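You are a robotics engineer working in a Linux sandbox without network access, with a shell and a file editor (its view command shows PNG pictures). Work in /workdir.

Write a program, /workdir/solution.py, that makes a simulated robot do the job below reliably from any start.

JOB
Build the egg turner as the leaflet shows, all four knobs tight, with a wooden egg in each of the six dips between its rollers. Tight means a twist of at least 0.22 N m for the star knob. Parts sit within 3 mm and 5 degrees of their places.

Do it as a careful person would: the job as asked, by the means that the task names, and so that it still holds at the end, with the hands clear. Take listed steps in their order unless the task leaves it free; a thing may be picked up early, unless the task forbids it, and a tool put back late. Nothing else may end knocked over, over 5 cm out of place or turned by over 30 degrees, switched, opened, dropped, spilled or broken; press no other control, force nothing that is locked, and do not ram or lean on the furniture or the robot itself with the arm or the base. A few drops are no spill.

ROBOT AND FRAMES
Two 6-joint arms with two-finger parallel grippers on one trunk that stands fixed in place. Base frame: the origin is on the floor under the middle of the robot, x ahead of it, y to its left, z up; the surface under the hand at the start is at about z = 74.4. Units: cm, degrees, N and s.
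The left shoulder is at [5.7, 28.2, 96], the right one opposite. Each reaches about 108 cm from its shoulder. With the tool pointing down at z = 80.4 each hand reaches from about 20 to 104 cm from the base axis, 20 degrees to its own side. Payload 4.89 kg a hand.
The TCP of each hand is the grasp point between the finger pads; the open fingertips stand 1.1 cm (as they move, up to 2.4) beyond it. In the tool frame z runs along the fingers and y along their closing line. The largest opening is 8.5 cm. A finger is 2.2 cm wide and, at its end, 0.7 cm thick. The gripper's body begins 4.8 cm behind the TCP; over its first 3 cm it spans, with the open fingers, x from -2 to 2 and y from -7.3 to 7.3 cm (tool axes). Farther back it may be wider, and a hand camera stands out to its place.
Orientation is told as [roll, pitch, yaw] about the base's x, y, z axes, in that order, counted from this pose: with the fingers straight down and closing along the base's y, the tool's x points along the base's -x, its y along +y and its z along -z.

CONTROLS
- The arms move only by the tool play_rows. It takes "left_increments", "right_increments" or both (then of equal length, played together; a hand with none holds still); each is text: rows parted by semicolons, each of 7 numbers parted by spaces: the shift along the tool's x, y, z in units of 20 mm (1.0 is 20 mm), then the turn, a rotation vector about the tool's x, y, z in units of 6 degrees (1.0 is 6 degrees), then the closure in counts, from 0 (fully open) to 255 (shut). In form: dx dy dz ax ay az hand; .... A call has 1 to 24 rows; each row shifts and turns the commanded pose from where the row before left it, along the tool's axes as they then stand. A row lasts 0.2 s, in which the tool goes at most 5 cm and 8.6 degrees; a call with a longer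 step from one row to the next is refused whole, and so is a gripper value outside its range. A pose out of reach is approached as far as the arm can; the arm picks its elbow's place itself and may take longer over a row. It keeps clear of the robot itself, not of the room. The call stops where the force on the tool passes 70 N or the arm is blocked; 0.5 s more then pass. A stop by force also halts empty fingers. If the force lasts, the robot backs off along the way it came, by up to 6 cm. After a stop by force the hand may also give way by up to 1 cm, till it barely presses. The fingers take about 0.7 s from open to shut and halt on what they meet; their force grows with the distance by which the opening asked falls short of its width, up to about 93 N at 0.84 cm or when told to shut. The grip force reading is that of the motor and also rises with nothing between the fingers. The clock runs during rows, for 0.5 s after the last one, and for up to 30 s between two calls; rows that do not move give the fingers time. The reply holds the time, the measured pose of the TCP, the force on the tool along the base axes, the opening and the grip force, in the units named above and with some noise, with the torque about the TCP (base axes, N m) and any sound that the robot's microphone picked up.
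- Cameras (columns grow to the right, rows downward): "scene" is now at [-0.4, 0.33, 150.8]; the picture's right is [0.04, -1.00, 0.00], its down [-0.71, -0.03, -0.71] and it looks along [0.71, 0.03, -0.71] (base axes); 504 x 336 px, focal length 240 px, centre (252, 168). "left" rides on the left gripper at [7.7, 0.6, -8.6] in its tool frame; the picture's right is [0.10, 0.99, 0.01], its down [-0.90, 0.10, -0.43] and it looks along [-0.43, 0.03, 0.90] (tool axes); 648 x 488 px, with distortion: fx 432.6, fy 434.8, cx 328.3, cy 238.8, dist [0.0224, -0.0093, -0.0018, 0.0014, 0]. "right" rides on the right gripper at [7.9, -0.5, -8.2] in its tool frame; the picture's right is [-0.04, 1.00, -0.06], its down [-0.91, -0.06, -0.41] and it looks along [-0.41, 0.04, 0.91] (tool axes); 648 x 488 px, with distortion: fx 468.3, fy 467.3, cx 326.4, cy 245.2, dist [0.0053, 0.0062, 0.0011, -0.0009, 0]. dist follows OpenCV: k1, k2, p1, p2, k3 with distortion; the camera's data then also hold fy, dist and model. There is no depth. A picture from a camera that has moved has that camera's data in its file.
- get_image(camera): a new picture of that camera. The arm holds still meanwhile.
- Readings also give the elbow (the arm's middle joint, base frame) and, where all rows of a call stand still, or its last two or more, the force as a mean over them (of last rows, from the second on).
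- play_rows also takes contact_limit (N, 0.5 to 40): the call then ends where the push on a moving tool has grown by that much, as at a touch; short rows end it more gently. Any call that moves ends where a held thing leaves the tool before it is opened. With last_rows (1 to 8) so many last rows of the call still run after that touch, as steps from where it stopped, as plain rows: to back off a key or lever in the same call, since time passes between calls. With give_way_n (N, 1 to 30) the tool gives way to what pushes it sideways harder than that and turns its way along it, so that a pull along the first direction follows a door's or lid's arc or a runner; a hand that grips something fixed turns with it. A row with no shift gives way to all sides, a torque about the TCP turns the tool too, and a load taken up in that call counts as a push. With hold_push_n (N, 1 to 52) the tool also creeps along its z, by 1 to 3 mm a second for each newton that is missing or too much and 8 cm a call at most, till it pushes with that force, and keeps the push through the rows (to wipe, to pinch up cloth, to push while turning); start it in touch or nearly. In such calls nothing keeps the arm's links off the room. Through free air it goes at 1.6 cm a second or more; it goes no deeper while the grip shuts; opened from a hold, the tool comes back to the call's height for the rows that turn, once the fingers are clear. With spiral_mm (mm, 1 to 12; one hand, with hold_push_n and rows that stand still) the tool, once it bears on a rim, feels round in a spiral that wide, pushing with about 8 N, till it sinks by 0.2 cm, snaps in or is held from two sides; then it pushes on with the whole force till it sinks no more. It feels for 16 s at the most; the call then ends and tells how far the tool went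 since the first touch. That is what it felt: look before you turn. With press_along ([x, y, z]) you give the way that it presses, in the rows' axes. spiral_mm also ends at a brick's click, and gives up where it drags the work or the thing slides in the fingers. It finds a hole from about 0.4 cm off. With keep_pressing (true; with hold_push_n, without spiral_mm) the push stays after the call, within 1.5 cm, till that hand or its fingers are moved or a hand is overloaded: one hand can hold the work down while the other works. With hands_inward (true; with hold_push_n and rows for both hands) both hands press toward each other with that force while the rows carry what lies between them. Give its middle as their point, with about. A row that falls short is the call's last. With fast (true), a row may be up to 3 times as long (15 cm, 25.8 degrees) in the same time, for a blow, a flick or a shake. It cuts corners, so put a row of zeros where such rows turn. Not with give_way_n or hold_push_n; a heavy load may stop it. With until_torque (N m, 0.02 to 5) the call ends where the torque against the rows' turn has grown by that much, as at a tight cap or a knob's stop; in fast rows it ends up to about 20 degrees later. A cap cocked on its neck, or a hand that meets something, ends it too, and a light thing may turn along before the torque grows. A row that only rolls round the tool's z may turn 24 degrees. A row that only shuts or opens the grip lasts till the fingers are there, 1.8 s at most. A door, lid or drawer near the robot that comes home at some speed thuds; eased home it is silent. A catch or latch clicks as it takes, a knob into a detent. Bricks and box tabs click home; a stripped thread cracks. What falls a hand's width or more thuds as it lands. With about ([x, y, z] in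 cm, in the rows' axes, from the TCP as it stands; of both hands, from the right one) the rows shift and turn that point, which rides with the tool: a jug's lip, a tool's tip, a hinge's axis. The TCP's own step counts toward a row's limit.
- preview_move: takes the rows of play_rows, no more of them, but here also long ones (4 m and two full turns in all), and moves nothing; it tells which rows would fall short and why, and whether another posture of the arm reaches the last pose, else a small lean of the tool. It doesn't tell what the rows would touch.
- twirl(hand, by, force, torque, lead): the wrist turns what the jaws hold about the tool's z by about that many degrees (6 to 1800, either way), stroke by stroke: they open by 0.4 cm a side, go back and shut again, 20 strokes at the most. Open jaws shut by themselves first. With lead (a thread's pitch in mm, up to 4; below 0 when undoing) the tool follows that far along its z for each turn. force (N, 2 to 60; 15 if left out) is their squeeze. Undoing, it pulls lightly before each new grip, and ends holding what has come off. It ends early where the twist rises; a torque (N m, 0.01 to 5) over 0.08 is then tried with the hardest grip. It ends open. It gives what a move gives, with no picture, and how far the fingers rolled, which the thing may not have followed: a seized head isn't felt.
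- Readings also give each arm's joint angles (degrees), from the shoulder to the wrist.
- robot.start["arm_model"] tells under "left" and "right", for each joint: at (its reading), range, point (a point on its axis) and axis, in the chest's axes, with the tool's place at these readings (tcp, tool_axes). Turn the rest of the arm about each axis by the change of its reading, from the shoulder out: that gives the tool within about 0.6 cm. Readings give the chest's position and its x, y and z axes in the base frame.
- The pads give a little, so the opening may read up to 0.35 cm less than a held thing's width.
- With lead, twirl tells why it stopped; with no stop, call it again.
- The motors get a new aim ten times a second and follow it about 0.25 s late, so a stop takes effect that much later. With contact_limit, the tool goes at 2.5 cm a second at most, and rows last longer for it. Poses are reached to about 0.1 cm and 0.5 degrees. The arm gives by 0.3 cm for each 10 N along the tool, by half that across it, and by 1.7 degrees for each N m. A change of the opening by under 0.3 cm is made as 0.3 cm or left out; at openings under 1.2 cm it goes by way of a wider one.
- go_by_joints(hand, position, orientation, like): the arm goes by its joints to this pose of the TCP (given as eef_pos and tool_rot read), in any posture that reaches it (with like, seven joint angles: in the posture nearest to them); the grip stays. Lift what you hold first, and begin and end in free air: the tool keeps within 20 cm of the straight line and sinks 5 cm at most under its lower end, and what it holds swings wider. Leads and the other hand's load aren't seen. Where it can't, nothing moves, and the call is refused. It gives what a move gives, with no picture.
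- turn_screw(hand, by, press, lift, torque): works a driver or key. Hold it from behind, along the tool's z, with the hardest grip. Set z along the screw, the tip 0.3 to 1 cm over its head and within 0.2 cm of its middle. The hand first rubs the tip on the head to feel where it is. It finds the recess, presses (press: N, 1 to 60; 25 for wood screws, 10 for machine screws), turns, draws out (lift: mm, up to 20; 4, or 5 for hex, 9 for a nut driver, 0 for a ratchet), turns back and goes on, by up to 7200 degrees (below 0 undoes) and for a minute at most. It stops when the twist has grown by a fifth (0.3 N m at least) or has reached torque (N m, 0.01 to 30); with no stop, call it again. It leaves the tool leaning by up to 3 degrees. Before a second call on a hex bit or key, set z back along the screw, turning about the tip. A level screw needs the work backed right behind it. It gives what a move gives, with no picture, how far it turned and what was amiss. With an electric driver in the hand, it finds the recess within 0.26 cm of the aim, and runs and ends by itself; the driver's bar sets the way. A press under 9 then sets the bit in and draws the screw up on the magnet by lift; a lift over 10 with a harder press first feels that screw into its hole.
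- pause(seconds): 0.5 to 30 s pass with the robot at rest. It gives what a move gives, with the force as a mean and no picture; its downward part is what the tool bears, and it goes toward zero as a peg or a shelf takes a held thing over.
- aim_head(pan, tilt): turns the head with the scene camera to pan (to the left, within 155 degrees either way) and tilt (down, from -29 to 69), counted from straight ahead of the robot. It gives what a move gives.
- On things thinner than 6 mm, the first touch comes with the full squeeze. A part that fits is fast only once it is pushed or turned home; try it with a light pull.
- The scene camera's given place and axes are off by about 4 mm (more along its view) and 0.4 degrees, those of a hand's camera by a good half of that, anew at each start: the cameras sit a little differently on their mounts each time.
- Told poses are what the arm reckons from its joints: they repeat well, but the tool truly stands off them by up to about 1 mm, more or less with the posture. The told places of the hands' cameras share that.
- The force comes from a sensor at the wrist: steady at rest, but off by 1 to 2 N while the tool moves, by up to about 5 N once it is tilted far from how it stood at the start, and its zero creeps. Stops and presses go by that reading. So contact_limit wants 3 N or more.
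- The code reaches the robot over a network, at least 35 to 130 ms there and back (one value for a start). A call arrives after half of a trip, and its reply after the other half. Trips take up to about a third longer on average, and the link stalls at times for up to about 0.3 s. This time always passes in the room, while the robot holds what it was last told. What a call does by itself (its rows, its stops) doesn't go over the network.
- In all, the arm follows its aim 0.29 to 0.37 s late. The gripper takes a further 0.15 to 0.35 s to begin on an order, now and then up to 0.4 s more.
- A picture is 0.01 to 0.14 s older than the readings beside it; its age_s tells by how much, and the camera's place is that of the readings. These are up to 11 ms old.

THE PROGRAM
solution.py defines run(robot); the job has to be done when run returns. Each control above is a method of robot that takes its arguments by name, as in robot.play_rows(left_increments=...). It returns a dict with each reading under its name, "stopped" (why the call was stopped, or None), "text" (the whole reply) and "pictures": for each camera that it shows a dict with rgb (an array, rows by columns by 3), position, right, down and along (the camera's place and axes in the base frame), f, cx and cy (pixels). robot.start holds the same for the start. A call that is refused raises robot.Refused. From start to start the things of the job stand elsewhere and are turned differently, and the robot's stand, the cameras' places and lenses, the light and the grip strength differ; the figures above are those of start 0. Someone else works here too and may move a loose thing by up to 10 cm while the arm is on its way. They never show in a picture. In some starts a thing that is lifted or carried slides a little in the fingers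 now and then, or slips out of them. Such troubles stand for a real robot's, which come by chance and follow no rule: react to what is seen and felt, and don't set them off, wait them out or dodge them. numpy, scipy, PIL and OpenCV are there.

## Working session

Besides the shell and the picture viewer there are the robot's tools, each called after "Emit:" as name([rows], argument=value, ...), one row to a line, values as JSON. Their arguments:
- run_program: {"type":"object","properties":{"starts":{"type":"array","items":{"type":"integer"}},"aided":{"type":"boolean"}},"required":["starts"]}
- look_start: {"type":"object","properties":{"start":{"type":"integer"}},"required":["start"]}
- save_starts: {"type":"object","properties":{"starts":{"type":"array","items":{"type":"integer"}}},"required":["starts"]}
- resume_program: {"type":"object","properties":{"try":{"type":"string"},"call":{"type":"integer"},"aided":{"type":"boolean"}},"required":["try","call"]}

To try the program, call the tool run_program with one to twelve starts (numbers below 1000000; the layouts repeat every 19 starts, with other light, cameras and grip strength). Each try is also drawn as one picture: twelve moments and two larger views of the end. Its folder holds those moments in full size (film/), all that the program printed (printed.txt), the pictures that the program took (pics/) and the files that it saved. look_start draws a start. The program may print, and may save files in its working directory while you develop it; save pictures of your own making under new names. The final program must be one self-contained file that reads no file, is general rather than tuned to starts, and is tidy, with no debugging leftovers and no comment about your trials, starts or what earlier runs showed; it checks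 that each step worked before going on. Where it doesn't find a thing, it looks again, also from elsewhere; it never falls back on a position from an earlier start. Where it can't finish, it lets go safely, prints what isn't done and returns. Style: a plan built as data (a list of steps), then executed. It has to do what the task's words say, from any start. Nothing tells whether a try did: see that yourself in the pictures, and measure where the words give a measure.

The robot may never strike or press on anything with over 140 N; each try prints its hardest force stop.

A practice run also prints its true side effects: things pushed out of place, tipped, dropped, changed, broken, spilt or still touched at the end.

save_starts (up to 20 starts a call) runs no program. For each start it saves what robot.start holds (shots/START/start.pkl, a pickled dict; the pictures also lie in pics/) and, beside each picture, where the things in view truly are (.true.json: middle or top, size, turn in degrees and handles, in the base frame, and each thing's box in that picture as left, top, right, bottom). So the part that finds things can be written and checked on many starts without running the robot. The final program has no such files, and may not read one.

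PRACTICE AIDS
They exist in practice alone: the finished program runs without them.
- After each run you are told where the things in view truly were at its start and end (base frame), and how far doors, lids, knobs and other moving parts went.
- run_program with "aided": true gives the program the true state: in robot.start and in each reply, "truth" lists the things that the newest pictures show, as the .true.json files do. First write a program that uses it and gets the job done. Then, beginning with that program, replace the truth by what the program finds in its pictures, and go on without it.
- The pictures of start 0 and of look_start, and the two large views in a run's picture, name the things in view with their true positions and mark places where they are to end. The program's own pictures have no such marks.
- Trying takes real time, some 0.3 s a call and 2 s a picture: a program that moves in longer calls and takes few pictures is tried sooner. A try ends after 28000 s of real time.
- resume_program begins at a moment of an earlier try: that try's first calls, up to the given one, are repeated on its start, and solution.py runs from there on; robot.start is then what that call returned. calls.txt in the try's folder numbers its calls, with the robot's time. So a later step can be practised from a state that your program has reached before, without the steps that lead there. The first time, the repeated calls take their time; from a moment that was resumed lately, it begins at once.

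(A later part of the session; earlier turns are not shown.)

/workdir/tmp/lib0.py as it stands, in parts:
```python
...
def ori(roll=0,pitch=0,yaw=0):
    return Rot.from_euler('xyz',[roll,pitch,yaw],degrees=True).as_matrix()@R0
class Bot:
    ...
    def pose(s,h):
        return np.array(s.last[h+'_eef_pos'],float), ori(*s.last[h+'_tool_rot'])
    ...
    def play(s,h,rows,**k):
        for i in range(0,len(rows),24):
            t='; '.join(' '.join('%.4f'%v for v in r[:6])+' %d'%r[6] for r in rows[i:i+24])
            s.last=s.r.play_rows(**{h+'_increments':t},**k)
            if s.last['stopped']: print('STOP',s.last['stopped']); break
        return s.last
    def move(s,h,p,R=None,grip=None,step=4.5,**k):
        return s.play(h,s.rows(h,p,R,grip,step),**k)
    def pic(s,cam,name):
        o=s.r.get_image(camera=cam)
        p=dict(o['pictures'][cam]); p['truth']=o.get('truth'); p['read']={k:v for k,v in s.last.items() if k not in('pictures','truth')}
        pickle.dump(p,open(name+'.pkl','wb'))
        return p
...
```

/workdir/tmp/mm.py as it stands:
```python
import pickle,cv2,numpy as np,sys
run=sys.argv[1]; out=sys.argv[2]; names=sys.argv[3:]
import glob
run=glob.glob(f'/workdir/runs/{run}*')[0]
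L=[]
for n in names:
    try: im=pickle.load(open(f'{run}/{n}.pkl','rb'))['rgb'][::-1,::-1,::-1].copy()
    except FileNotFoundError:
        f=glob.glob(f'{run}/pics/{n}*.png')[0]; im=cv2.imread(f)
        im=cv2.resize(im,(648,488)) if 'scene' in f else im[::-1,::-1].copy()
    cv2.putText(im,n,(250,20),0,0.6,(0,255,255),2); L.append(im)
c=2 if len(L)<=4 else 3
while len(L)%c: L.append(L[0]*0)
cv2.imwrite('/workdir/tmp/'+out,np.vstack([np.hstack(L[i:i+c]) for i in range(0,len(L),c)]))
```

View /workdir/tmp/a.png

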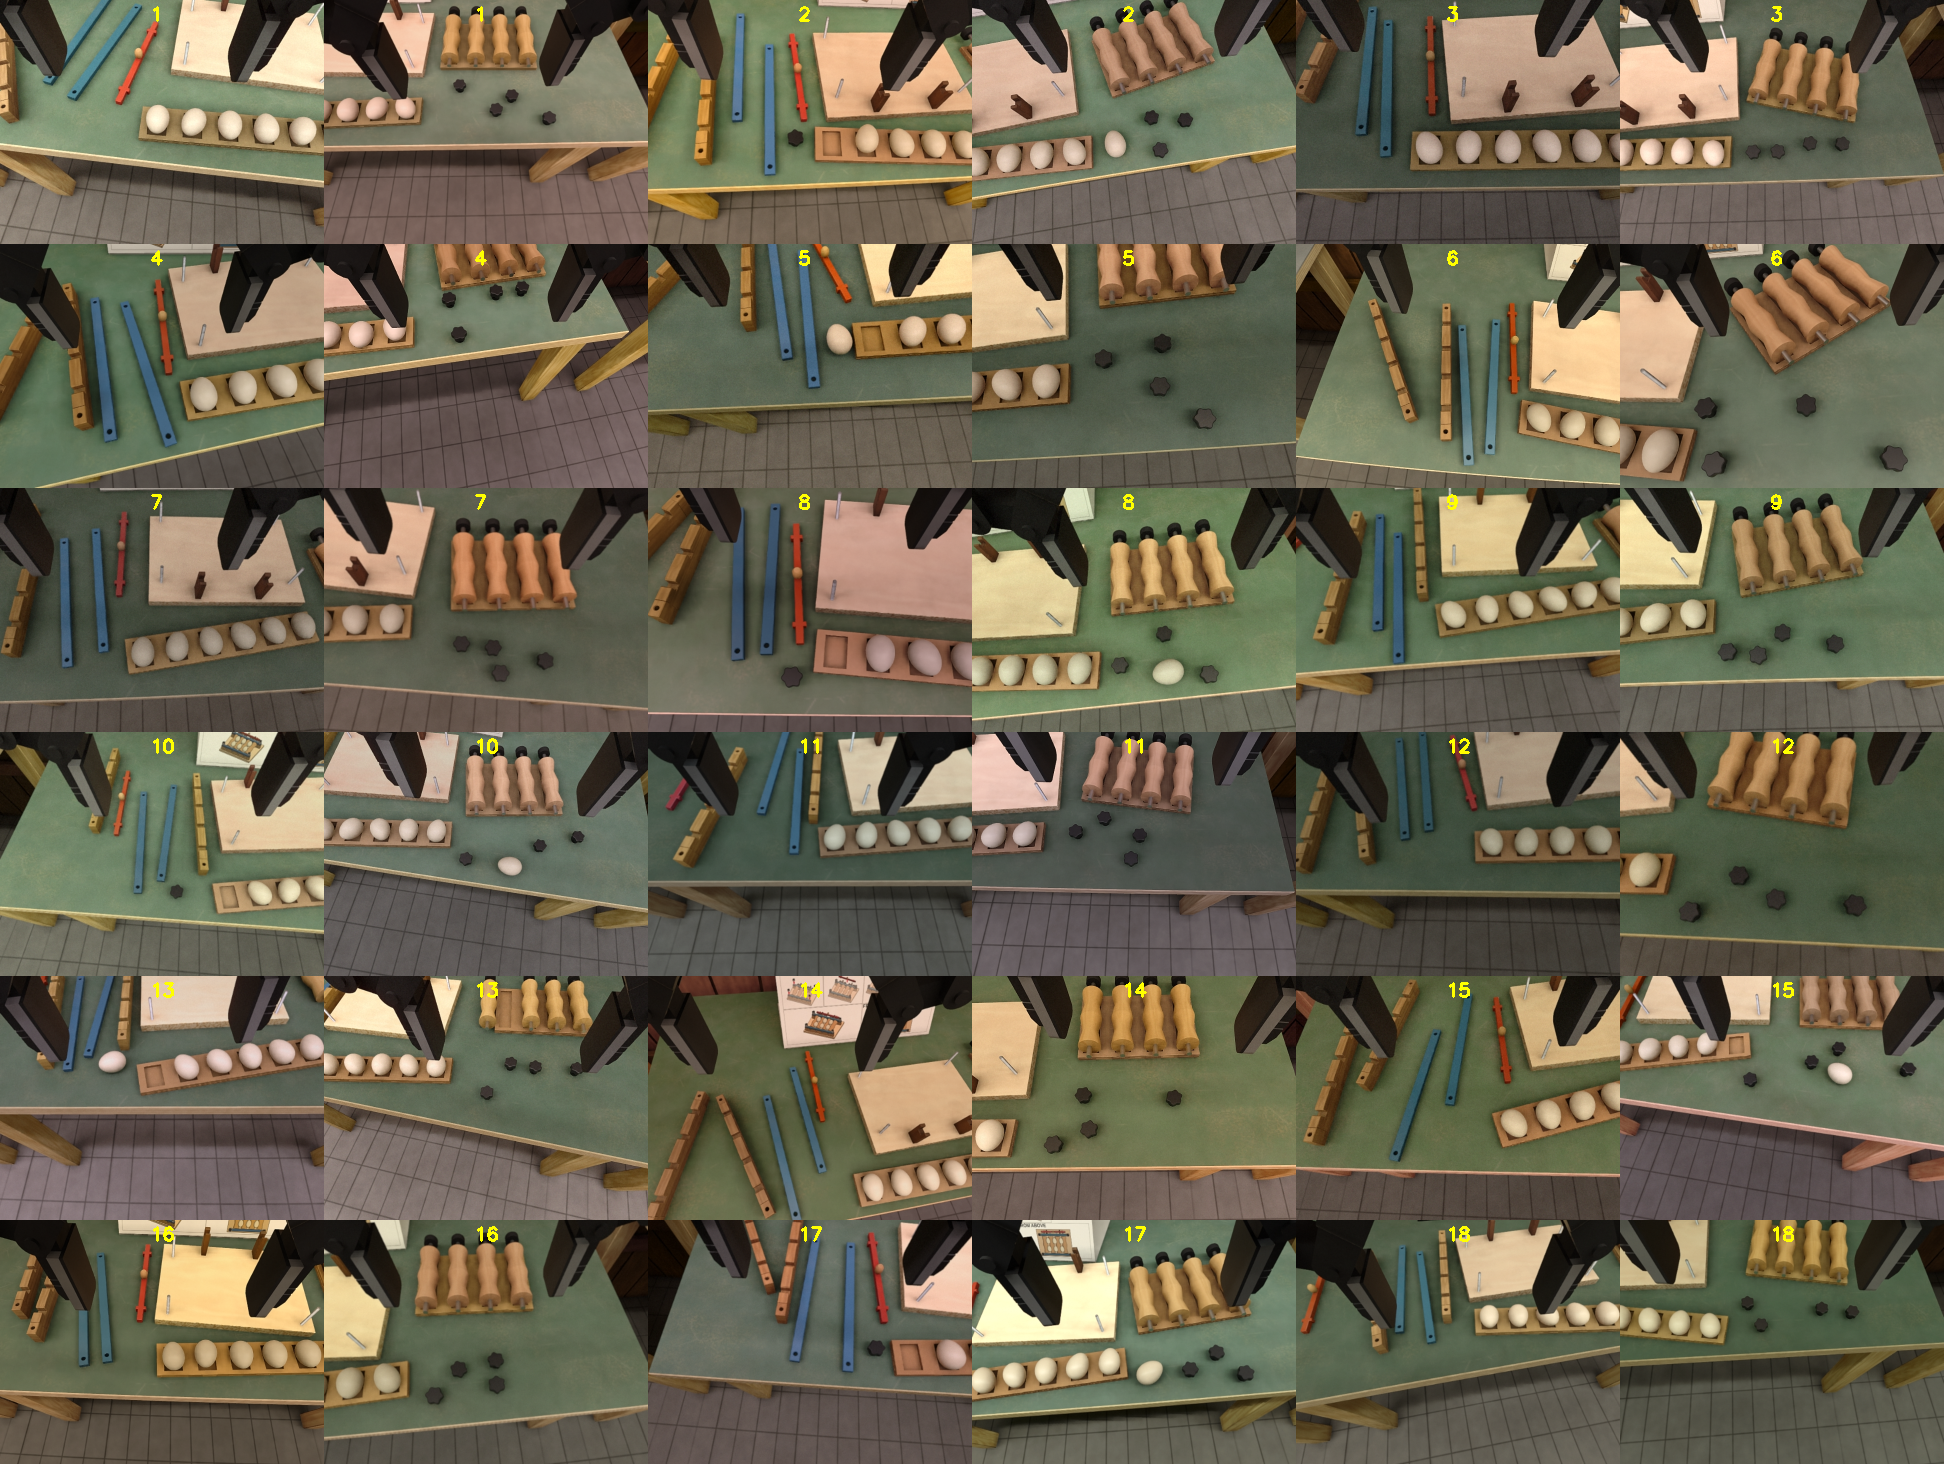

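```bash
cd /workdir; cat tmp/lib0.py > solution.py; sed -i "s/o=s.move(h,p,R); print(name.*/o=s.move(h,p,R); print(name,(o[h+'_eef_pos']-p).round(1))/" solution.py; cat >> solution.py <<'E'
def show(o,h): print(o[h+'_eef_pos'],o[h+'_tool_rot'],o[h+'_joint angles'])
def run(robot):
    b=Bot(robot); h='left'
    b.move('right',[55,-35,105],ori(0,0,0))
    P=[78,5,92];R=ori(0,-10,-95)
    for i in range(5): show(b.move(h,P,R),h)
    print('yaw steps')
    for d in [1]*5+[-1]*7: show(b.play(h,[[0,0,0,0,0,d*0.1/6,0]]),h)
    print('y steps')
    for d in [1]*4+[-1]*6: show(b.play(h,[[0,d*0.015,0,0,0,0,0]]),h)
    print('down')
    for i in range(3): show(b.play(h,[list(R.T@[0,0,-.5])+[0,0,0,0]]),h)
    for i,(p,r) in enumerate([([74,3,102],(0,-5,0)),([80,14,100],(0,-5,-90)),([81,5,99],(0,10,-97)),([78,22,90],(0,-22,-97)),([72,-2,100],(0,0,50)),([76,-3,100],(0,5,95)),([68,3,90],(0,-28,-5)),([84,12,98],(0,0,-135))]):
        b.move(h,p,ori(*r)); b.pic(h,'L%d'%i)
    b.move(h,[60,8,100],ori(0,0,0),255); b.pic(h,'Lclosed')
    h='right'
    b.move(h,[57,-22,104],ori(0,-60,90)); b.pic(h,'G0')
    b.move('left',[60,8,100],ori(0,0,-90),150); b.pic(h,'G1')
    b.move('left',[60,8,100],ori(0,0,-90),0); b.play('left',[[0]*7]*3); b.pic(h,'G2')
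    b.move('left',[55,35,105],ori(0,0,0),0)
    b.move(h,[57,-22,104],ori(0,0,0))
    for i,(p,r) in enumerate([([74,-1,102],(0,-5,0)),([80,-12,100],(0,-5,90)),([81,-4,99],(0,10,83)),([78,-20,90],(0,-22,83)),([72,4,100],(0,0,-50)),([76,3,100],(0,5,-95)),([68,1,90],(0,-28,-5)),([84,-10,98],(0,0,135))]):
        b.move(h,p,ori(*r)); b.pic(h,'R%d'%i)
    b.move(h,[57,-22,104],ori(0,0,0))
E
```

```text
(no output)
```

Emit:
run_program(starts=[0], aided=true)

```text
start 0: the program ran to its end; ended at 104 s after 75 calls; force stops 0; side effects: none; picture: runs/008_start0/film.png
truly, at the start (base frame, cm): turner base board middle [85.4, 1.0, 78.0], turned -97.0 degrees; notched rail middle [83.2, 50.5, 76.1], turned -17.0 degrees; blue keeper strip middle [89.8, 33.1, 74.9], turned 1.0 degrees; notched rail middle [77.3, 38.6, 76.1], turned 16.0 degrees; blue keeper strip middle [83.9, 26.0, 74.9], turned -6.0 degrees; red push bar middle [85.2, 21.0, 76.0], turned -10.0 degrees; beech roller middle [80.7, -21.3, 77.1], turned -73.0 degrees; beech roller middle [82.6, -27.3, 77.1], turned -73.0 degrees; beech roller middle [84.4, -33.2, 77.1], turned -73.0 degrees; beech roller middle [86.2, -39.2, 77.1], turned -73.0 degrees; white wooden egg middle [64.5, 15.0, 76.9], turned 110.0 degrees; white wooden egg middle [64.4, 9.1, 76.9], turned 89.0 degrees; white wooden egg middle [64.3, 3.1, 76.9], turned -66.0 degrees; white wooden egg middle [64.1, -3.0, 76.9], turned -96.0 degrees; white wooden egg middle [64.0, -9.0, 76.9], turned 109.0 degrees; white wooden egg middle [63.8, -15.0, 76.9], turned -88.0 degrees
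truly, at the end (base frame, cm): turner base board middle [85.4, 1.0, 78.0], turned -97.0 degrees; notched rail middle [83.2, 50.5, 76.1], turned -17.0 degrees; blue keeper strip middle [89.8, 33.1, 74.9], turned 1.0 degrees; notched rail middle [77.3, 38.6, 76.1], turned 16.0 degrees; blue keeper strip middle [83.9, 26.0, 74.9], turned -6.0 degrees; red push bar middle [85.2, 21.0, 76.0], turned -10.0 degrees; beech roller middle [80.7, -21.3, 77.1], turned -73.0 degrees; beech roller middle [82.6, -27.3, 77.1], turned -73.0 degrees; beech roller middle [84.4, -33.2, 77.1], turned -73.0 degrees; beech roller middle [86.2, -39.2, 77.1], turned -73.0 degrees; white wooden egg middle [64.5, 15.0, 76.9], turned 110.0 degrees; white wooden egg middle [64.4, 9.1, 76.9], turned 89.0 degrees; white wooden egg middle [64.3, 3.1, 76.9], turned -66.0 degrees; white wooden egg middle [64.1, -3.0, 76.9], turned -96.0 degrees; white wooden egg middle [64.0, -9.0, 76.9], turned 109.0 degrees; white wooden egg middle [63.8, -15.0, 76.9], turned -88.0 degrees
 5.05, 92.03] [-0.1, -10.4, -95.0] [14.5, 45.8, 0.0, 59.1, 106.6, 79.8, -80.3]
[77.98, 4.92, 92.03] [0.4, -9.8, -95.1] [14.8, 45.6, 0.0, 59.5, 107.2, 80.4, -80.0]
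[77.99, 5.03, 91.92] [-0.2, -9.9, -95.0] [14.7, 45.8, 0.0, 59.1, 106.5, 80.3, -80.1]
[77.98, 5.03, 92.02] [-0.1, -9.9, -95.0] [14.7, 45.8, 0.0, 59.0, 106.4, 80.3, -80.1]
yaw steps
[77.98, 5.03, 92.02] [-0.1, -9.9, -95.0] [14.7, 45.8, 0.0, 59.0, 106.4, 80.3, -80.1]
[77.98, 5.03, 92.02] [-0.1, -9.9, -95.0] [14.7, 45.8, 0.0, 59.0, 106.4, 80.3, -80.1]
[77.98, 5.03, 92.02] [-0.1, -9.9, -95.0] [14.7, 45.8, 0.0, 59.0, 106.4, 80.3, -80.1]
[77.98, 5.03, 92.02] [-0.1, -9.9, -95.0] [14.7, 45.8, 0.0, 59.0, 106.4, 80.3, -80.1]
[77.98, 5.04, 92.02] [-0.1, -10.4, -95.5] [14.5, 45.7, 0.0, 59.2, 106.6, 79.8, -80.8]
[77.98, 5.03, 92.02] [-0.1, -10.4, -95.5] [14.5, 45.7, 0.0, 59.2, 106.5, 79.8, -80.8]
[77.98, 5.04, 92.02] [-0.1, -10.4, -95.0] [14.5, 45.7, 0.0, 59.3, 106.7, 79.8, -80.3]
[77.98, 5.04, 92.02] [-0.1, -10.4, -95.0] [14.5, 45.7, 0.0, 59.4, 106.7, 79.8, -80.3]
[77.98, 5.04, 92.02] [-0.1, -10.4, -95.0] [14.5, 45.7, 0.0, 59.4, 106.7, 79.8, -80.3]
[77.98, 5.04, 92.02] [-0.1, -10.4, -95.0] [14.5, 45.7, 0.0, 59.4, 106.7, 79.8, -80.3]
[77.98, 5.04, 92.02] [-0.1, -10.4, -95.0] [14.5, 45.7, 0.0, 59.4, 106.7, 79.8, -80.3]
[77.98, 5.03, 92.02] [-0.1, -10.4, -94.5] [14.6, 45.6, 0.0, 59.5, 106.9, 79.8, -79.8]
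y steps
[78.07, 5.05, 92.03] [-0.1, -10.4, -94.5] [14.5, 45.8, 0.0, 59.2, 106.7, 79.8, -79.8]
[78.07, 5.05, 92.03] [-0.1, -10.4, -94.5] [14.5, 45.8, 0.0, 59.2, 106.7, 79.8, -79.8]
[78.07, 5.05, 92.03] [-0.1, -10.4, -94.5] [14.5, 45.8, 0.0, 59.2, 106.7, 79.8, -79.8]
[78.17, 5.05, 92.03] [-0.1, -10.4, -94.5] [14.5, 45.9, 0.0, 59.0, 106.6, 79.8, -79.8]
[78.14, 5.03, 92.04] [-0.1, -10.4, -94.5] [14.5, 45.8, 0.0, 59.0, 106.7, 79.8, -79.8]
[78.14, 5.03, 92.04] [-0.1, -10.4, -94.5] [14.5, 45.8, 0.0, 59.0, 106.6, 79.8, -79.8]
[78.05, 5.02, 92.03] [-0.1, -10.4, -94.5] [14.6, 45.7, 0.0, 59.3, 106.8, 79.8, -79.8]
[78.05, 5.03, 92.03] [-0.1, -10.4, -94.5] [14.5, 45.7, 0.0, 59.3, 106.8, 79.8, -79.8]
[78.05, 5.03, 92.03] [-0.1, -10.4, -94.5] [14.5, 45.7, 0.0, 59.3, 106.8, 79.8, -79.8]
[77.92, 5.02, 92.03] [-0.1, -10.4, -94.5] [14.6, 45.6, 0.0, 59.5, 106.9, 79.8, -79.7]
down
[77.92, 5.03, 91.05] [-0.1, -10.4, -94.5] [14.6, 46.0, 0.0, 60.3, 108.0, 79.8, -79.8]
[77.96, 5.0, 90.04] [-0.1, -10.4, -94.5] [14.6, 46.5, 0.0, 61.0, 109.2, 79.8, -79.7]
[77.97, 5.02, 89.0] [-0.1, -10.4, -94.5] [14.6, 47.0, 0.0, 61.6, 110.3, 79.8, -79.8]
```

```bash
cd /workdir; python3 tmp/mm.py 008 a.png L1 L3 L6 Lclosed G0 G1; cat tmp/lib0.py > solution.py; cat >> solution.py <<'E'
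def show(o,h): print(o['clock'],o[h+'_eef_pos'],o[h+'_tool_rot'],o[h+'_joint angles'])
def run(robot):
    b=Bot(robot); h='left'
    for k in range(7):
        b.last=robot.go_by_joints(hand=h,position=[78+.02*k,5,92],orientation=[0.1*k,-10,-95+0.1*k],like=b.last[h+'_joint angles']); show(b.last,h)
    R=b.pose(h)[1]
    for i in range(3): show(b.play(h,[list(R.T@[0,0,-.5])+[0,0,0,0]]),h)
    print('fine x')
    for i in range(8): show(b.play(h,[list(R.T@[0.01,0,0])+[0,0,0,0]]),h)
E
```

```text
(no output)
```

Emit:
resume_program(try="runs/008_start0", call=3)

```text
start 0: the program ran to its end; ended at 23 s after 18 calls; force stops 0; side effects: none; picture: runs/009_start0/film.png
truly, at the start (base frame, cm): turner base board middle [85.4, 1.0, 78.0], turned -97.0 degrees; notched rail middle [83.2, 50.5, 76.1], turned -17.0 degrees; blue keeper strip middle [89.8, 33.1, 74.9], turned 1.0 degrees; notched rail middle [77.3, 38.6, 76.1], turned 16.0 degrees; blue keeper strip middle [83.9, 26.0, 74.9], turned -6.0 degrees; red push bar middle [85.2, 21.0, 76.0], turned -10.0 degrees; beech roller middle [80.7, -21.3, 77.1], turned -73.0 degrees; beech roller middle [82.6, -27.3, 77.1], turned -73.0 degrees; beech roller middle [84.4, -33.2, 77.1], turned -73.0 degrees; beech roller middle [86.2, -39.2, 77.1], turned -73.0 degrees; white wooden egg middle [64.5, 15.0, 76.9], turned 110.0 degrees; white wooden egg middle [64.4, 9.1, 76.9], turned 89.0 degrees; white wooden egg middle [64.3, 3.1, 76.9], turned -66.0 degrees; white wooden egg middle [64.1, -3.0, 76.9], turned -96.0 degrees; white wooden egg middle [64.0, -9.0, 76.9], turned 109.0 degrees; white wooden egg middle [63.8, -15.0, 76.9], turned -88.0 degrees
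truly, at the end (base frame, cm): turner base board middle [85.4, 1.0, 78.0], turned -97.0 degrees; notched rail middle [83.2, 50.5, 76.1], turned -17.0 degrees; blue keeper strip middle [89.8, 33.1, 74.9], turned 1.0 degrees; notched rail middle [77.3, 38.6, 76.1], turned 16.0 degrees; blue keeper strip middle [83.9, 26.0, 74.9], turned -6.0 degrees; red push bar middle [85.2, 21.0, 76.0], turned -10.0 degrees; beech roller middle [80.7, -21.3, 77.1], turned -73.0 degrees; beech roller middle [82.6, -27.3, 77.1], turned -73.0 degrees; beech roller middle [84.4, -33.2, 77.1], turned -73.0 degrees; beech roller middle [86.2, -39.2, 77.1], turned -73.0 degrees; white wooden egg middle [64.5, 15.0, 76.9], turned 110.0 degrees; white wooden egg middle [64.4, 9.1, 76.9], turned 89.0 degrees; white wooden egg middle [64.3, 3.1, 76.9], turned -66.0 degrees; white wooden egg middle [64.1, -3.0, 76.9], turned -96.0 degrees; white wooden egg middle [64.0, -9.0, 76.9], turned 109.0 degrees; white wooden egg middle [63.8, -15.0, 76.9], turned -88.0 degrees
6.4 [77.99, 5.01, 92.02] [-0.1, -9.9, -95.0] [14.7, 45.8, 0.0, 59.0, 106.4, 80.2, -80.1]
7.3 [77.99, 5.01, 92.02] [-0.2, -9.9, -95.0] [14.7, 45.8, 0.0, 59.0, 106.4, 80.3, -80.1]
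8.3 [78.08, 5.04, 92.04] [-0.1, -9.9, -94.9] [14.7, 45.9, 0.0, 58.8, 106.2, 80.3, -80.2]
9.2 [78.07, 5.03, 92.05] [0.4, -9.8, -94.5] [14.7, 45.6, 0.0, 59.5, 107.2, 80.4, -79.6]
10.2 [78.07, 5.04, 92.04] [0.4, -9.8, -94.5] [14.7, 45.6, 0.0, 59.5, 107.2, 80.4, -79.6]
11.1 [78.07, 5.04, 92.04] [0.4, -9.8, -94.5] [14.7, 45.6, 0.0, 59.5, 107.2, 80.4, -79.6]
12.1 [78.07, 5.04, 92.04] [0.4, -9.8, -94.5] [14.7, 45.6, 0.0, 59.5, 107.2, 80.4, -79.6]
13.0 [78.13, 5.03, 91.05] [0.3, -9.8, -94.5] [14.7, 46.1, 0.0, 60.0, 108.3, 80.4, -79.6]
14.0 [78.13, 5.03, 89.98] [0.3, -9.8, -94.5] [14.7, 46.6, 0.0, 60.8, 109.5, 80.4, -79.6]
14.9 [78.14, 5.02, 88.98] [0.4, -9.8, -94.5] [14.7, 47.1, 0.0, 61.4, 110.6, 80.4, -79.6]
fine x
15.9 [78.13, 5.02, 88.98] [0.4, -9.8, -94.5] [14.7, 47.1, 0.0, 61.5, 110.6, 80.4, -79.6]
16.8 [78.13, 5.02, 88.98] [0.4, -9.8, -94.5] [14.7, 47.1, 0.0, 61.5, 110.6, 80.4, -79.6]
17.8 [78.13, 5.02, 88.98] [0.4, -9.8, -94.5] [14.7, 47.1, 0.0, 61.5, 110.6, 80.4, -79.6]
18.7 [78.23, 5.03, 88.99] [0.3, -9.8, -94.5] [14.7, 47.2, 0.0, 61.2, 110.5, 80.4, -79.6]
19.6 [78.23, 5.02, 88.99] [0.4, -9.8, -94.5] [14.7, 47.2, 0.0, 61.2, 110.5, 80.4, -79.6]
20.6 [78.23, 5.02, 88.99] [0.4, -9.8, -94.5] [14.7, 47.2, 0.0, 61.2, 110.5, 80.4, -79.6]
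21.5 [78.23, 5.02, 88.99] [0.4, -9.8, -94.5] [14.7, 47.2, 0.0, 61.2, 110.5, 80.4, -79.6]
22.5 [78.23, 5.02, 88.99] [0.4, -9.8, -94.5] [14.7, 47.2, 0.0, 61.2, 110.5, 80.4, -79.6]
```

View /workdir/tmp/a.png

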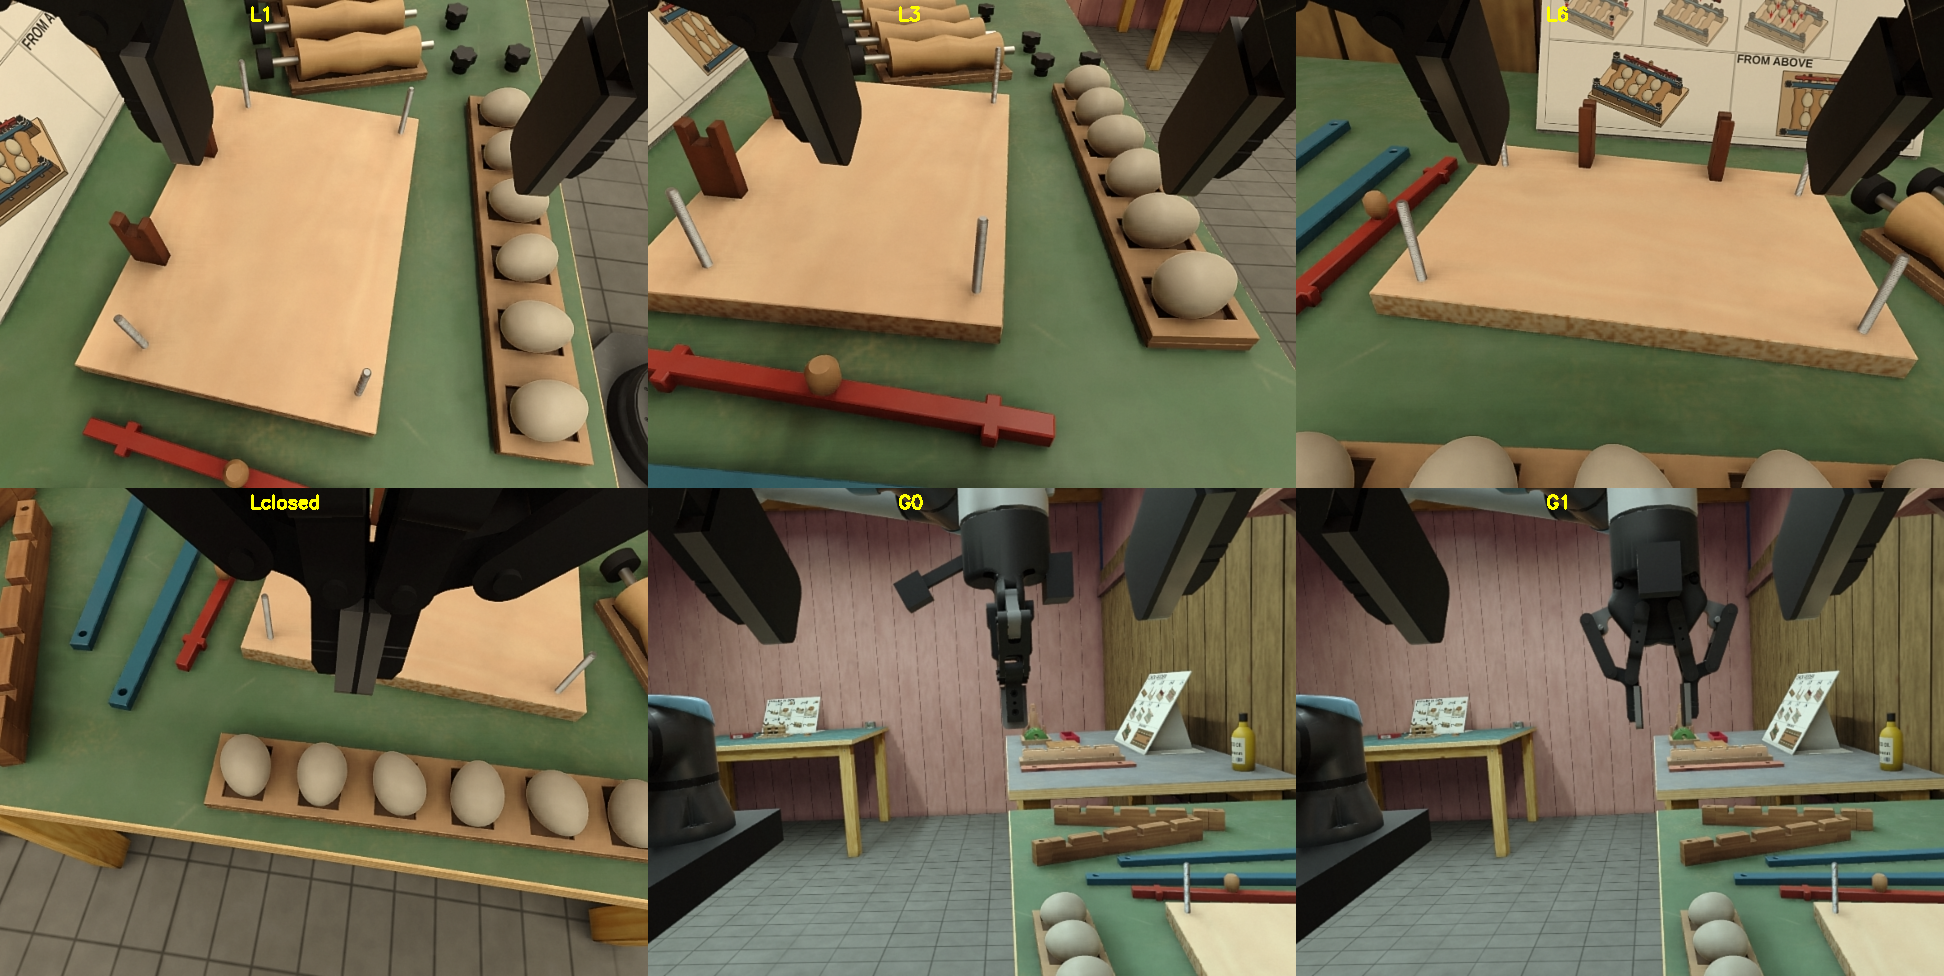

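```bash
cd /workdir; mkdir -p src; cat > tmp/meas.py <<'E'
import pickle,numpy as np,cv2
np.set_printoptions(precision=2,suppress=True,linewidth=150)
def bp(name,pts,z,ox=0,oy=0,run='005_start0'):
    d=pickle.load(open(f'runs/{run}/{name}.pkl','rb'))
    uv=np.array([[647-(x-ox),487-(y-oy)] for x,y in pts],float)
    K=np.array([[d['f'],0,d['cx']],[0,d['fy'],d['cy']],[0,0,1]])
    n=cv2.undistortPoints(uv[:,None],K,d['dist'])[:,0]
    r=n[:,:1]*d['right']+n[:,1:]*d['down']+d['along']
    return (d['position']+r*((z-d['position'][2])/r[:,2])[:,None])[:,:2]
s=0.971
def loc(P,c,yaw):
    a=np.radians(yaw);return (P-c)@np.array([[np.cos(a),-np.sin(a)],[np.sin(a),np.cos(a)]])/s
print('bar',loc(bp('bar_top',[(121,283),(517,323),(176,287),(461,317)],75.5),[85.2,21],-10).T)
print('strip',loc(bp('bar_top',[(110,387),(591,401),(87,387),(614,401)],75.47),[83.9,26],-6).T)
print('rail',loc(bp('rail_top',[(1388,281),(1841,324),(1459,289),(1561,297),(1665,307),(1770,317),(1368,280),(1864,326)],77.9,1296),[77.3,38.6],16).T)
print('roll',loc(bp('roll_1',[(755,311),(790,310),(868,306),(942,303),(1014,299),(1095,296),(1147,290),(1195,290),(942,257),(942,349),(868,270),(868,343),(1170,257),(1170,323),(770,303),(770,321)],77.1,648),[86.2,-39.2],17).T)
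print('base',loc(bp('base_1',[(171,191),(499,199),(542,461),(90,427),(182,228),(478,237),(503,432),(127,404),(254,219),(268,219),(387,223),(401,223)],75.87),[85.4,1],-97).T)
print('knob',bp('knob_top',[(343,727),(374,742),(372,785),(337,803),(302,778),(306,739)],76.4,0,488).T)
print('tray',bp('egg_top',[(1743,719),(1751,855),(1686,790),(1407,796)],75.7,1296,488).T)
E
python3 tmp/meas.py; python3 - <<'E'
import pickle,cv2,numpy as np
def g(n,x,y,w,h,k,run='005'): 
    im=pickle.load(open(f'/workdir/runs/{run}_start0/{n}.pkl','rb'))['rgb'][::-1,::-1,::-1][y:y+h,x:x+w]
    return cv2.resize((255*(im/255.)**0.7).astype('u1'),None,fx=k,fy=k,interpolation=cv2.INTER_CUBIC)
A=[g('rail_2',240,240,160,120,3),g('strip_1',310,285,96,72,5),g('rail_1',430,260,160,120,3),g('knob_1',260,220,160,120,3),g('L3',0,100,160,120,3,'008'),g('L6',30,180,160,120,3,'008'),g('L3',110,335,160,120,3,'008'),g('knob_1',315,345,160,120,3),g('leaf7',60,190,240,180,2,'004')]
cv2.imwrite('/workdir/tmp/a.png',np.vstack([np.hstack(A[i:i+3]) for i in (0,3,6)]))
E
```

```text
bar [[ 11.57 -11.32   8.35  -8.16]
 [  0.04   0.06  -0.03   0.05]]
strip [[ 13.49 -13.3   14.78 -14.55]
 [  0.07  -0.05   0.1   -0.1 ]]
rail [[ 13.54 -13.28   9.25   3.14  -3.05  -9.2   14.73 -14.59]
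 [  0.08   0.     0.16   0.05   0.04   0.02   0.13  -0.02]]
roll [[-10.46  -8.73  -4.9   -1.32   2.12   5.93   8.37  10.55  -1.29  -1.34  -5.    -4.8    9.76   9.09  -9.77  -9.64]
 [ -0.05  -0.09  -0.09  -0.13  -0.11  -0.17  -0.01  -0.13   2.26  -2.33   1.78  -1.89   1.6   -1.63   0.32  -0.59]]
base [[-16.    15.77  15.87 -15.84 -13.67  13.47  13.59 -13.62  -6.97  -5.63   5.49   6.75]
 [ 11.23  11.37 -11.11 -11.4    6.74   6.94  -9.47  -9.59   8.09   8.15   8.15   8.2 ]]
knob [[ 68.55  67.93  66.37  65.79  66.75  68.17]
 [-24.12 -25.22 -25.05 -23.75 -22.52 -22.73]]
tray [[ 66.75  60.74  63.7   64.03]
 [-17.86 -17.73 -15.1   -2.39]]
```

View /workdir/tmp/a.png

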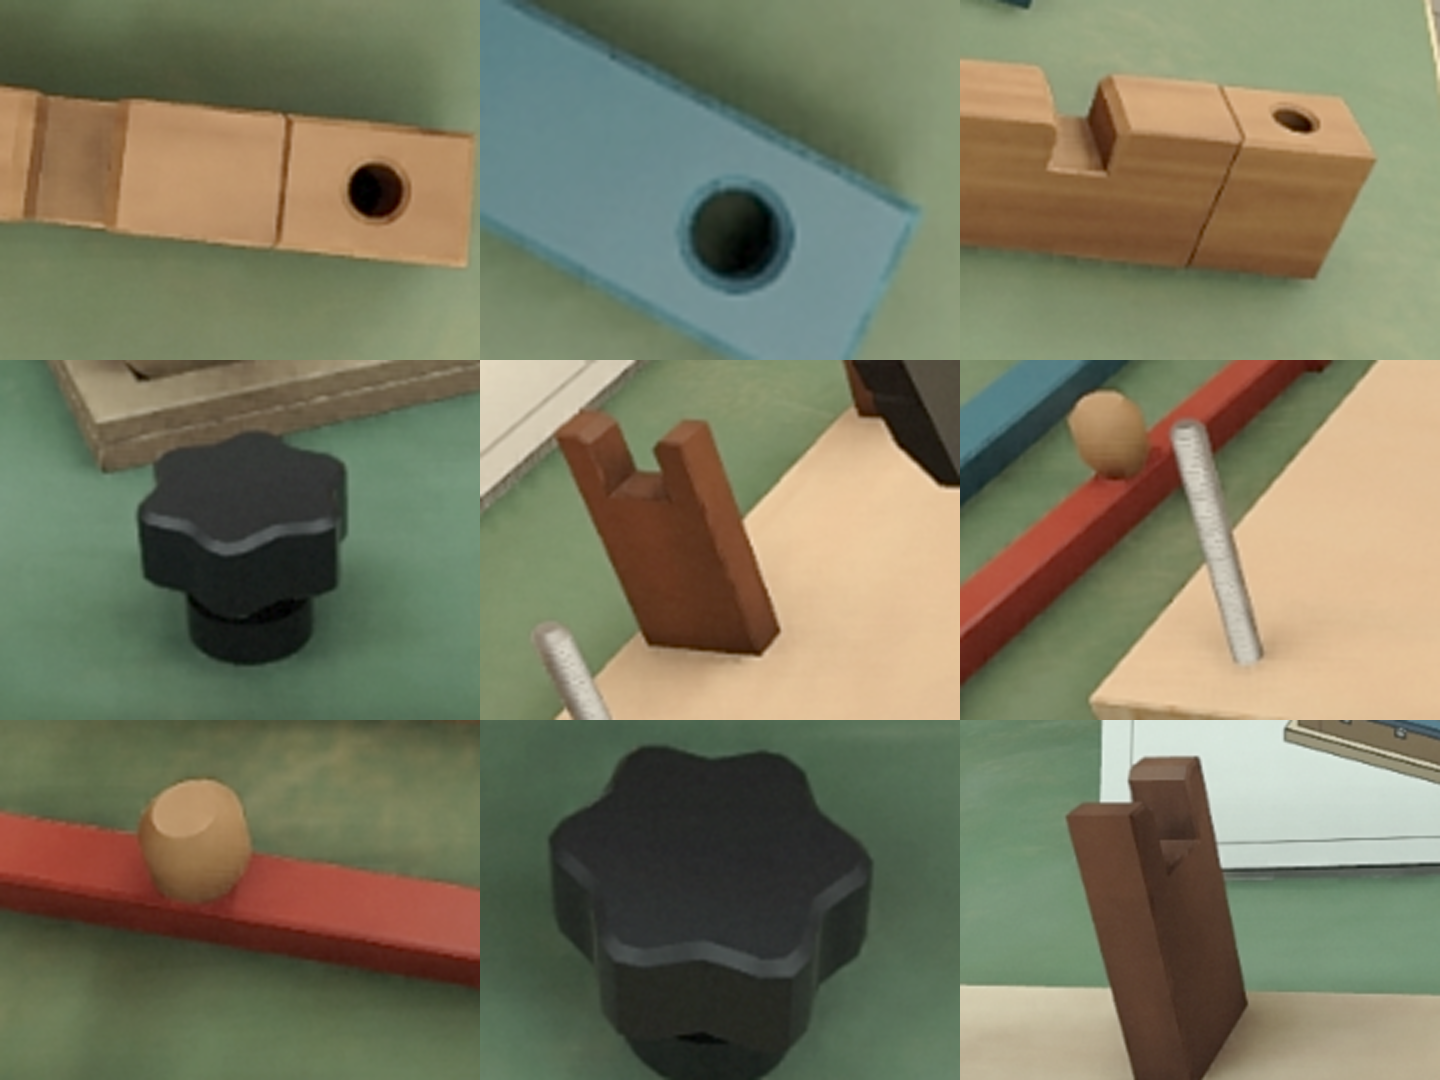

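```bash
cd /workdir; cat > tmp/cols.py <<'E'
import pickle,json,glob,numpy as np,cv2
np.set_printoptions(precision=2,suppress=True,linewidth=150)
loc={'turner base board':[(x,y,1.5) for x in(-11,-4,4,11) for y in(-7,0,3)],'notched rail':[(x,0,3.6) for x in(-11,-6,0,6,11)],'blue keeper strip':[(x,0,1.1) for x in(-10,-5,0,5,10)],
'red push bar':[(x,0,1.1) for x in(-8,-5,5,8)],'beech roller':[(0,y,2.15) for y in(-5,-2,0,2)],'white wooden egg':[(0,0,2.1)]}
col={'turner base board':(0,200,200),'notched rail':(0,100,200),'blue keeper strip':(255,0,0),'red push bar':(0,0,255),'beech roller':(200,0,200),'white wooden egg':(100,100,100),'table':(0,160,0),'knob':(0,0,0),'tray':(255,200,0)}
D={k:[] for k in col}
for f in sorted(glob.glob('shots/*/start.pkl')):
    st=pickle.load(open(f,'rb')); T=json.load(open(f.replace('start.pkl','pics/000_scene.true.json')))['things']; z=T[0]['foot_top_z'][0]; s=T[0]['size'][0]/32
    for h in('left','right'):
        d=st['pictures'][h]; L=np.log(cv2.GaussianBlur(d['rgb'].astype('f'),(0,0),0.8)+8)
        def samp(P):
            P=np.array(P)-d['position']; w=P@d['along']; u=d['cx']+d['f']*(P@d['right'])/w; v=d['cy']+d['fy']*(P@d['down'])/w
            ok=(u>5)&(u<640)&(v>5)&((v<250)|((abs(u-324)<70)&(v<480))); return L[v[ok].astype(int),u[ok].astype(int)]
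        g=samp([(x,y,z) for x in np.arange(63,100,.5) for y in np.arange(-55,62,.5)])
        if len(g)<500: continue
        g2=g[g[:,0]-g[:,1]<0.0]; t=np.median(g2,0)
        tb=g[np.abs(g-t).max(1)<0.3]; D['table']+=list(tb[::len(tb)//20]-t)
        k=samp([(x,y,z+2) for x in np.arange(63,76,.3) for y in np.arange(-42,-20,.3)]); k=k[(k-t)[:,1]<-0.5]
        if len(k)>30 and h=='right': D['knob']+=list(k[::len(k)//8]-t)
        for o in T:
            a=np.radians(o['yaw']);R=np.array([[np.cos(a),-np.sin(a),0],[np.sin(a),np.cos(a),0],[0,0,1]])
            D[o['name']]+=list(samp(s*np.array(loc[o['name']])@R.T+o['centre'][:2].__add__([o['foot_top_z'][0]]))-t)
            if 'egg' in o['name'] and o['foot_top_z'][0]>z+.2: D['tray']+=list(samp([[o['centre'][0]-2.2,o['centre'][1]+2.4,z+1.2]])-t)
im=np.full((600,1400,3),255,'u1')
for k,v in D.items():
    v=np.array(v); a=v[:,0]-v[:,1]; b=v[:,2]-v[:,1]; l=v[:,1]
    print(k,len(v),'a',np.percentile(a,[1,10,50,90,99]),'b',np.percentile(b,[1,10,50,90,99]),'l',np.percentile(l,[1,10,50,90,99]))
    for i in range(len(v)):
        cv2.circle(im,(int(200+a[i]*330),int(300-b[i]*450)),2,col[k],-1); cv2.circle(im,(int(900+a[i]*330),int(260-l[i]*230)),2,col[k],-1)
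cv2.imwrite('tmp/a.png',im)
E
python3 tmp/cols.py
```

```text
turner base board 56 a [0.09 0.2  0.26 0.32 0.37] b [-0.11 -0.06  0.03  0.11  0.11] l [0.39 0.46 0.61 0.77 0.89]
notched rail 71 a [0.3  0.37 0.41 0.49 0.56] b [-0.39 -0.32 -0.21 -0.06  0.02] l [-0.03  0.04  0.18  0.42  0.49]
blue keeper strip 159 a [-0.44 -0.35 -0.21 -0.14 -0.1 ] b [0.26 0.3  0.38 0.5  0.57] l [-0.16 -0.09  0.02  0.18  0.24]
red push bar 57 a [0.78 0.83 1.02 1.16 1.24] b [-1.04 -0.75 -0.17  0.06  0.17] l [-0.68 -0.5  -0.37 -0.18 -0.08]
beech roller 259 a [0.3  0.33 0.37 0.4  0.44] b [-0.33 -0.27 -0.11 -0.01  0.02] l [0.1  0.22 0.39 0.51 0.55]
white wooden egg 150 a [0.05 0.14 0.2  0.25 0.32] b [0.01 0.04 0.09 0.18 0.24] l [0.39 0.47 0.6  0.76 0.93]
table 1295 a [-0.07 -0.02  0.01  0.06  0.38] b [-0.14 -0.05 -0.01  0.02  0.19] l [-0.24 -0.14  0.    0.1   0.18]
knob 266 a [-0.05 -0.02  0.16  0.23  0.5 ] b [-0.47 -0.05  0.1   0.19  0.24] l [-1.62 -1.02 -0.74 -0.55 -0.51]
tray 156 a [0.27 0.3  0.37 0.45 0.49] b [-0.37 -0.27 -0.16 -0.03  0.05] l [-0.06  0.04  0.19  0.39  0.48]
```

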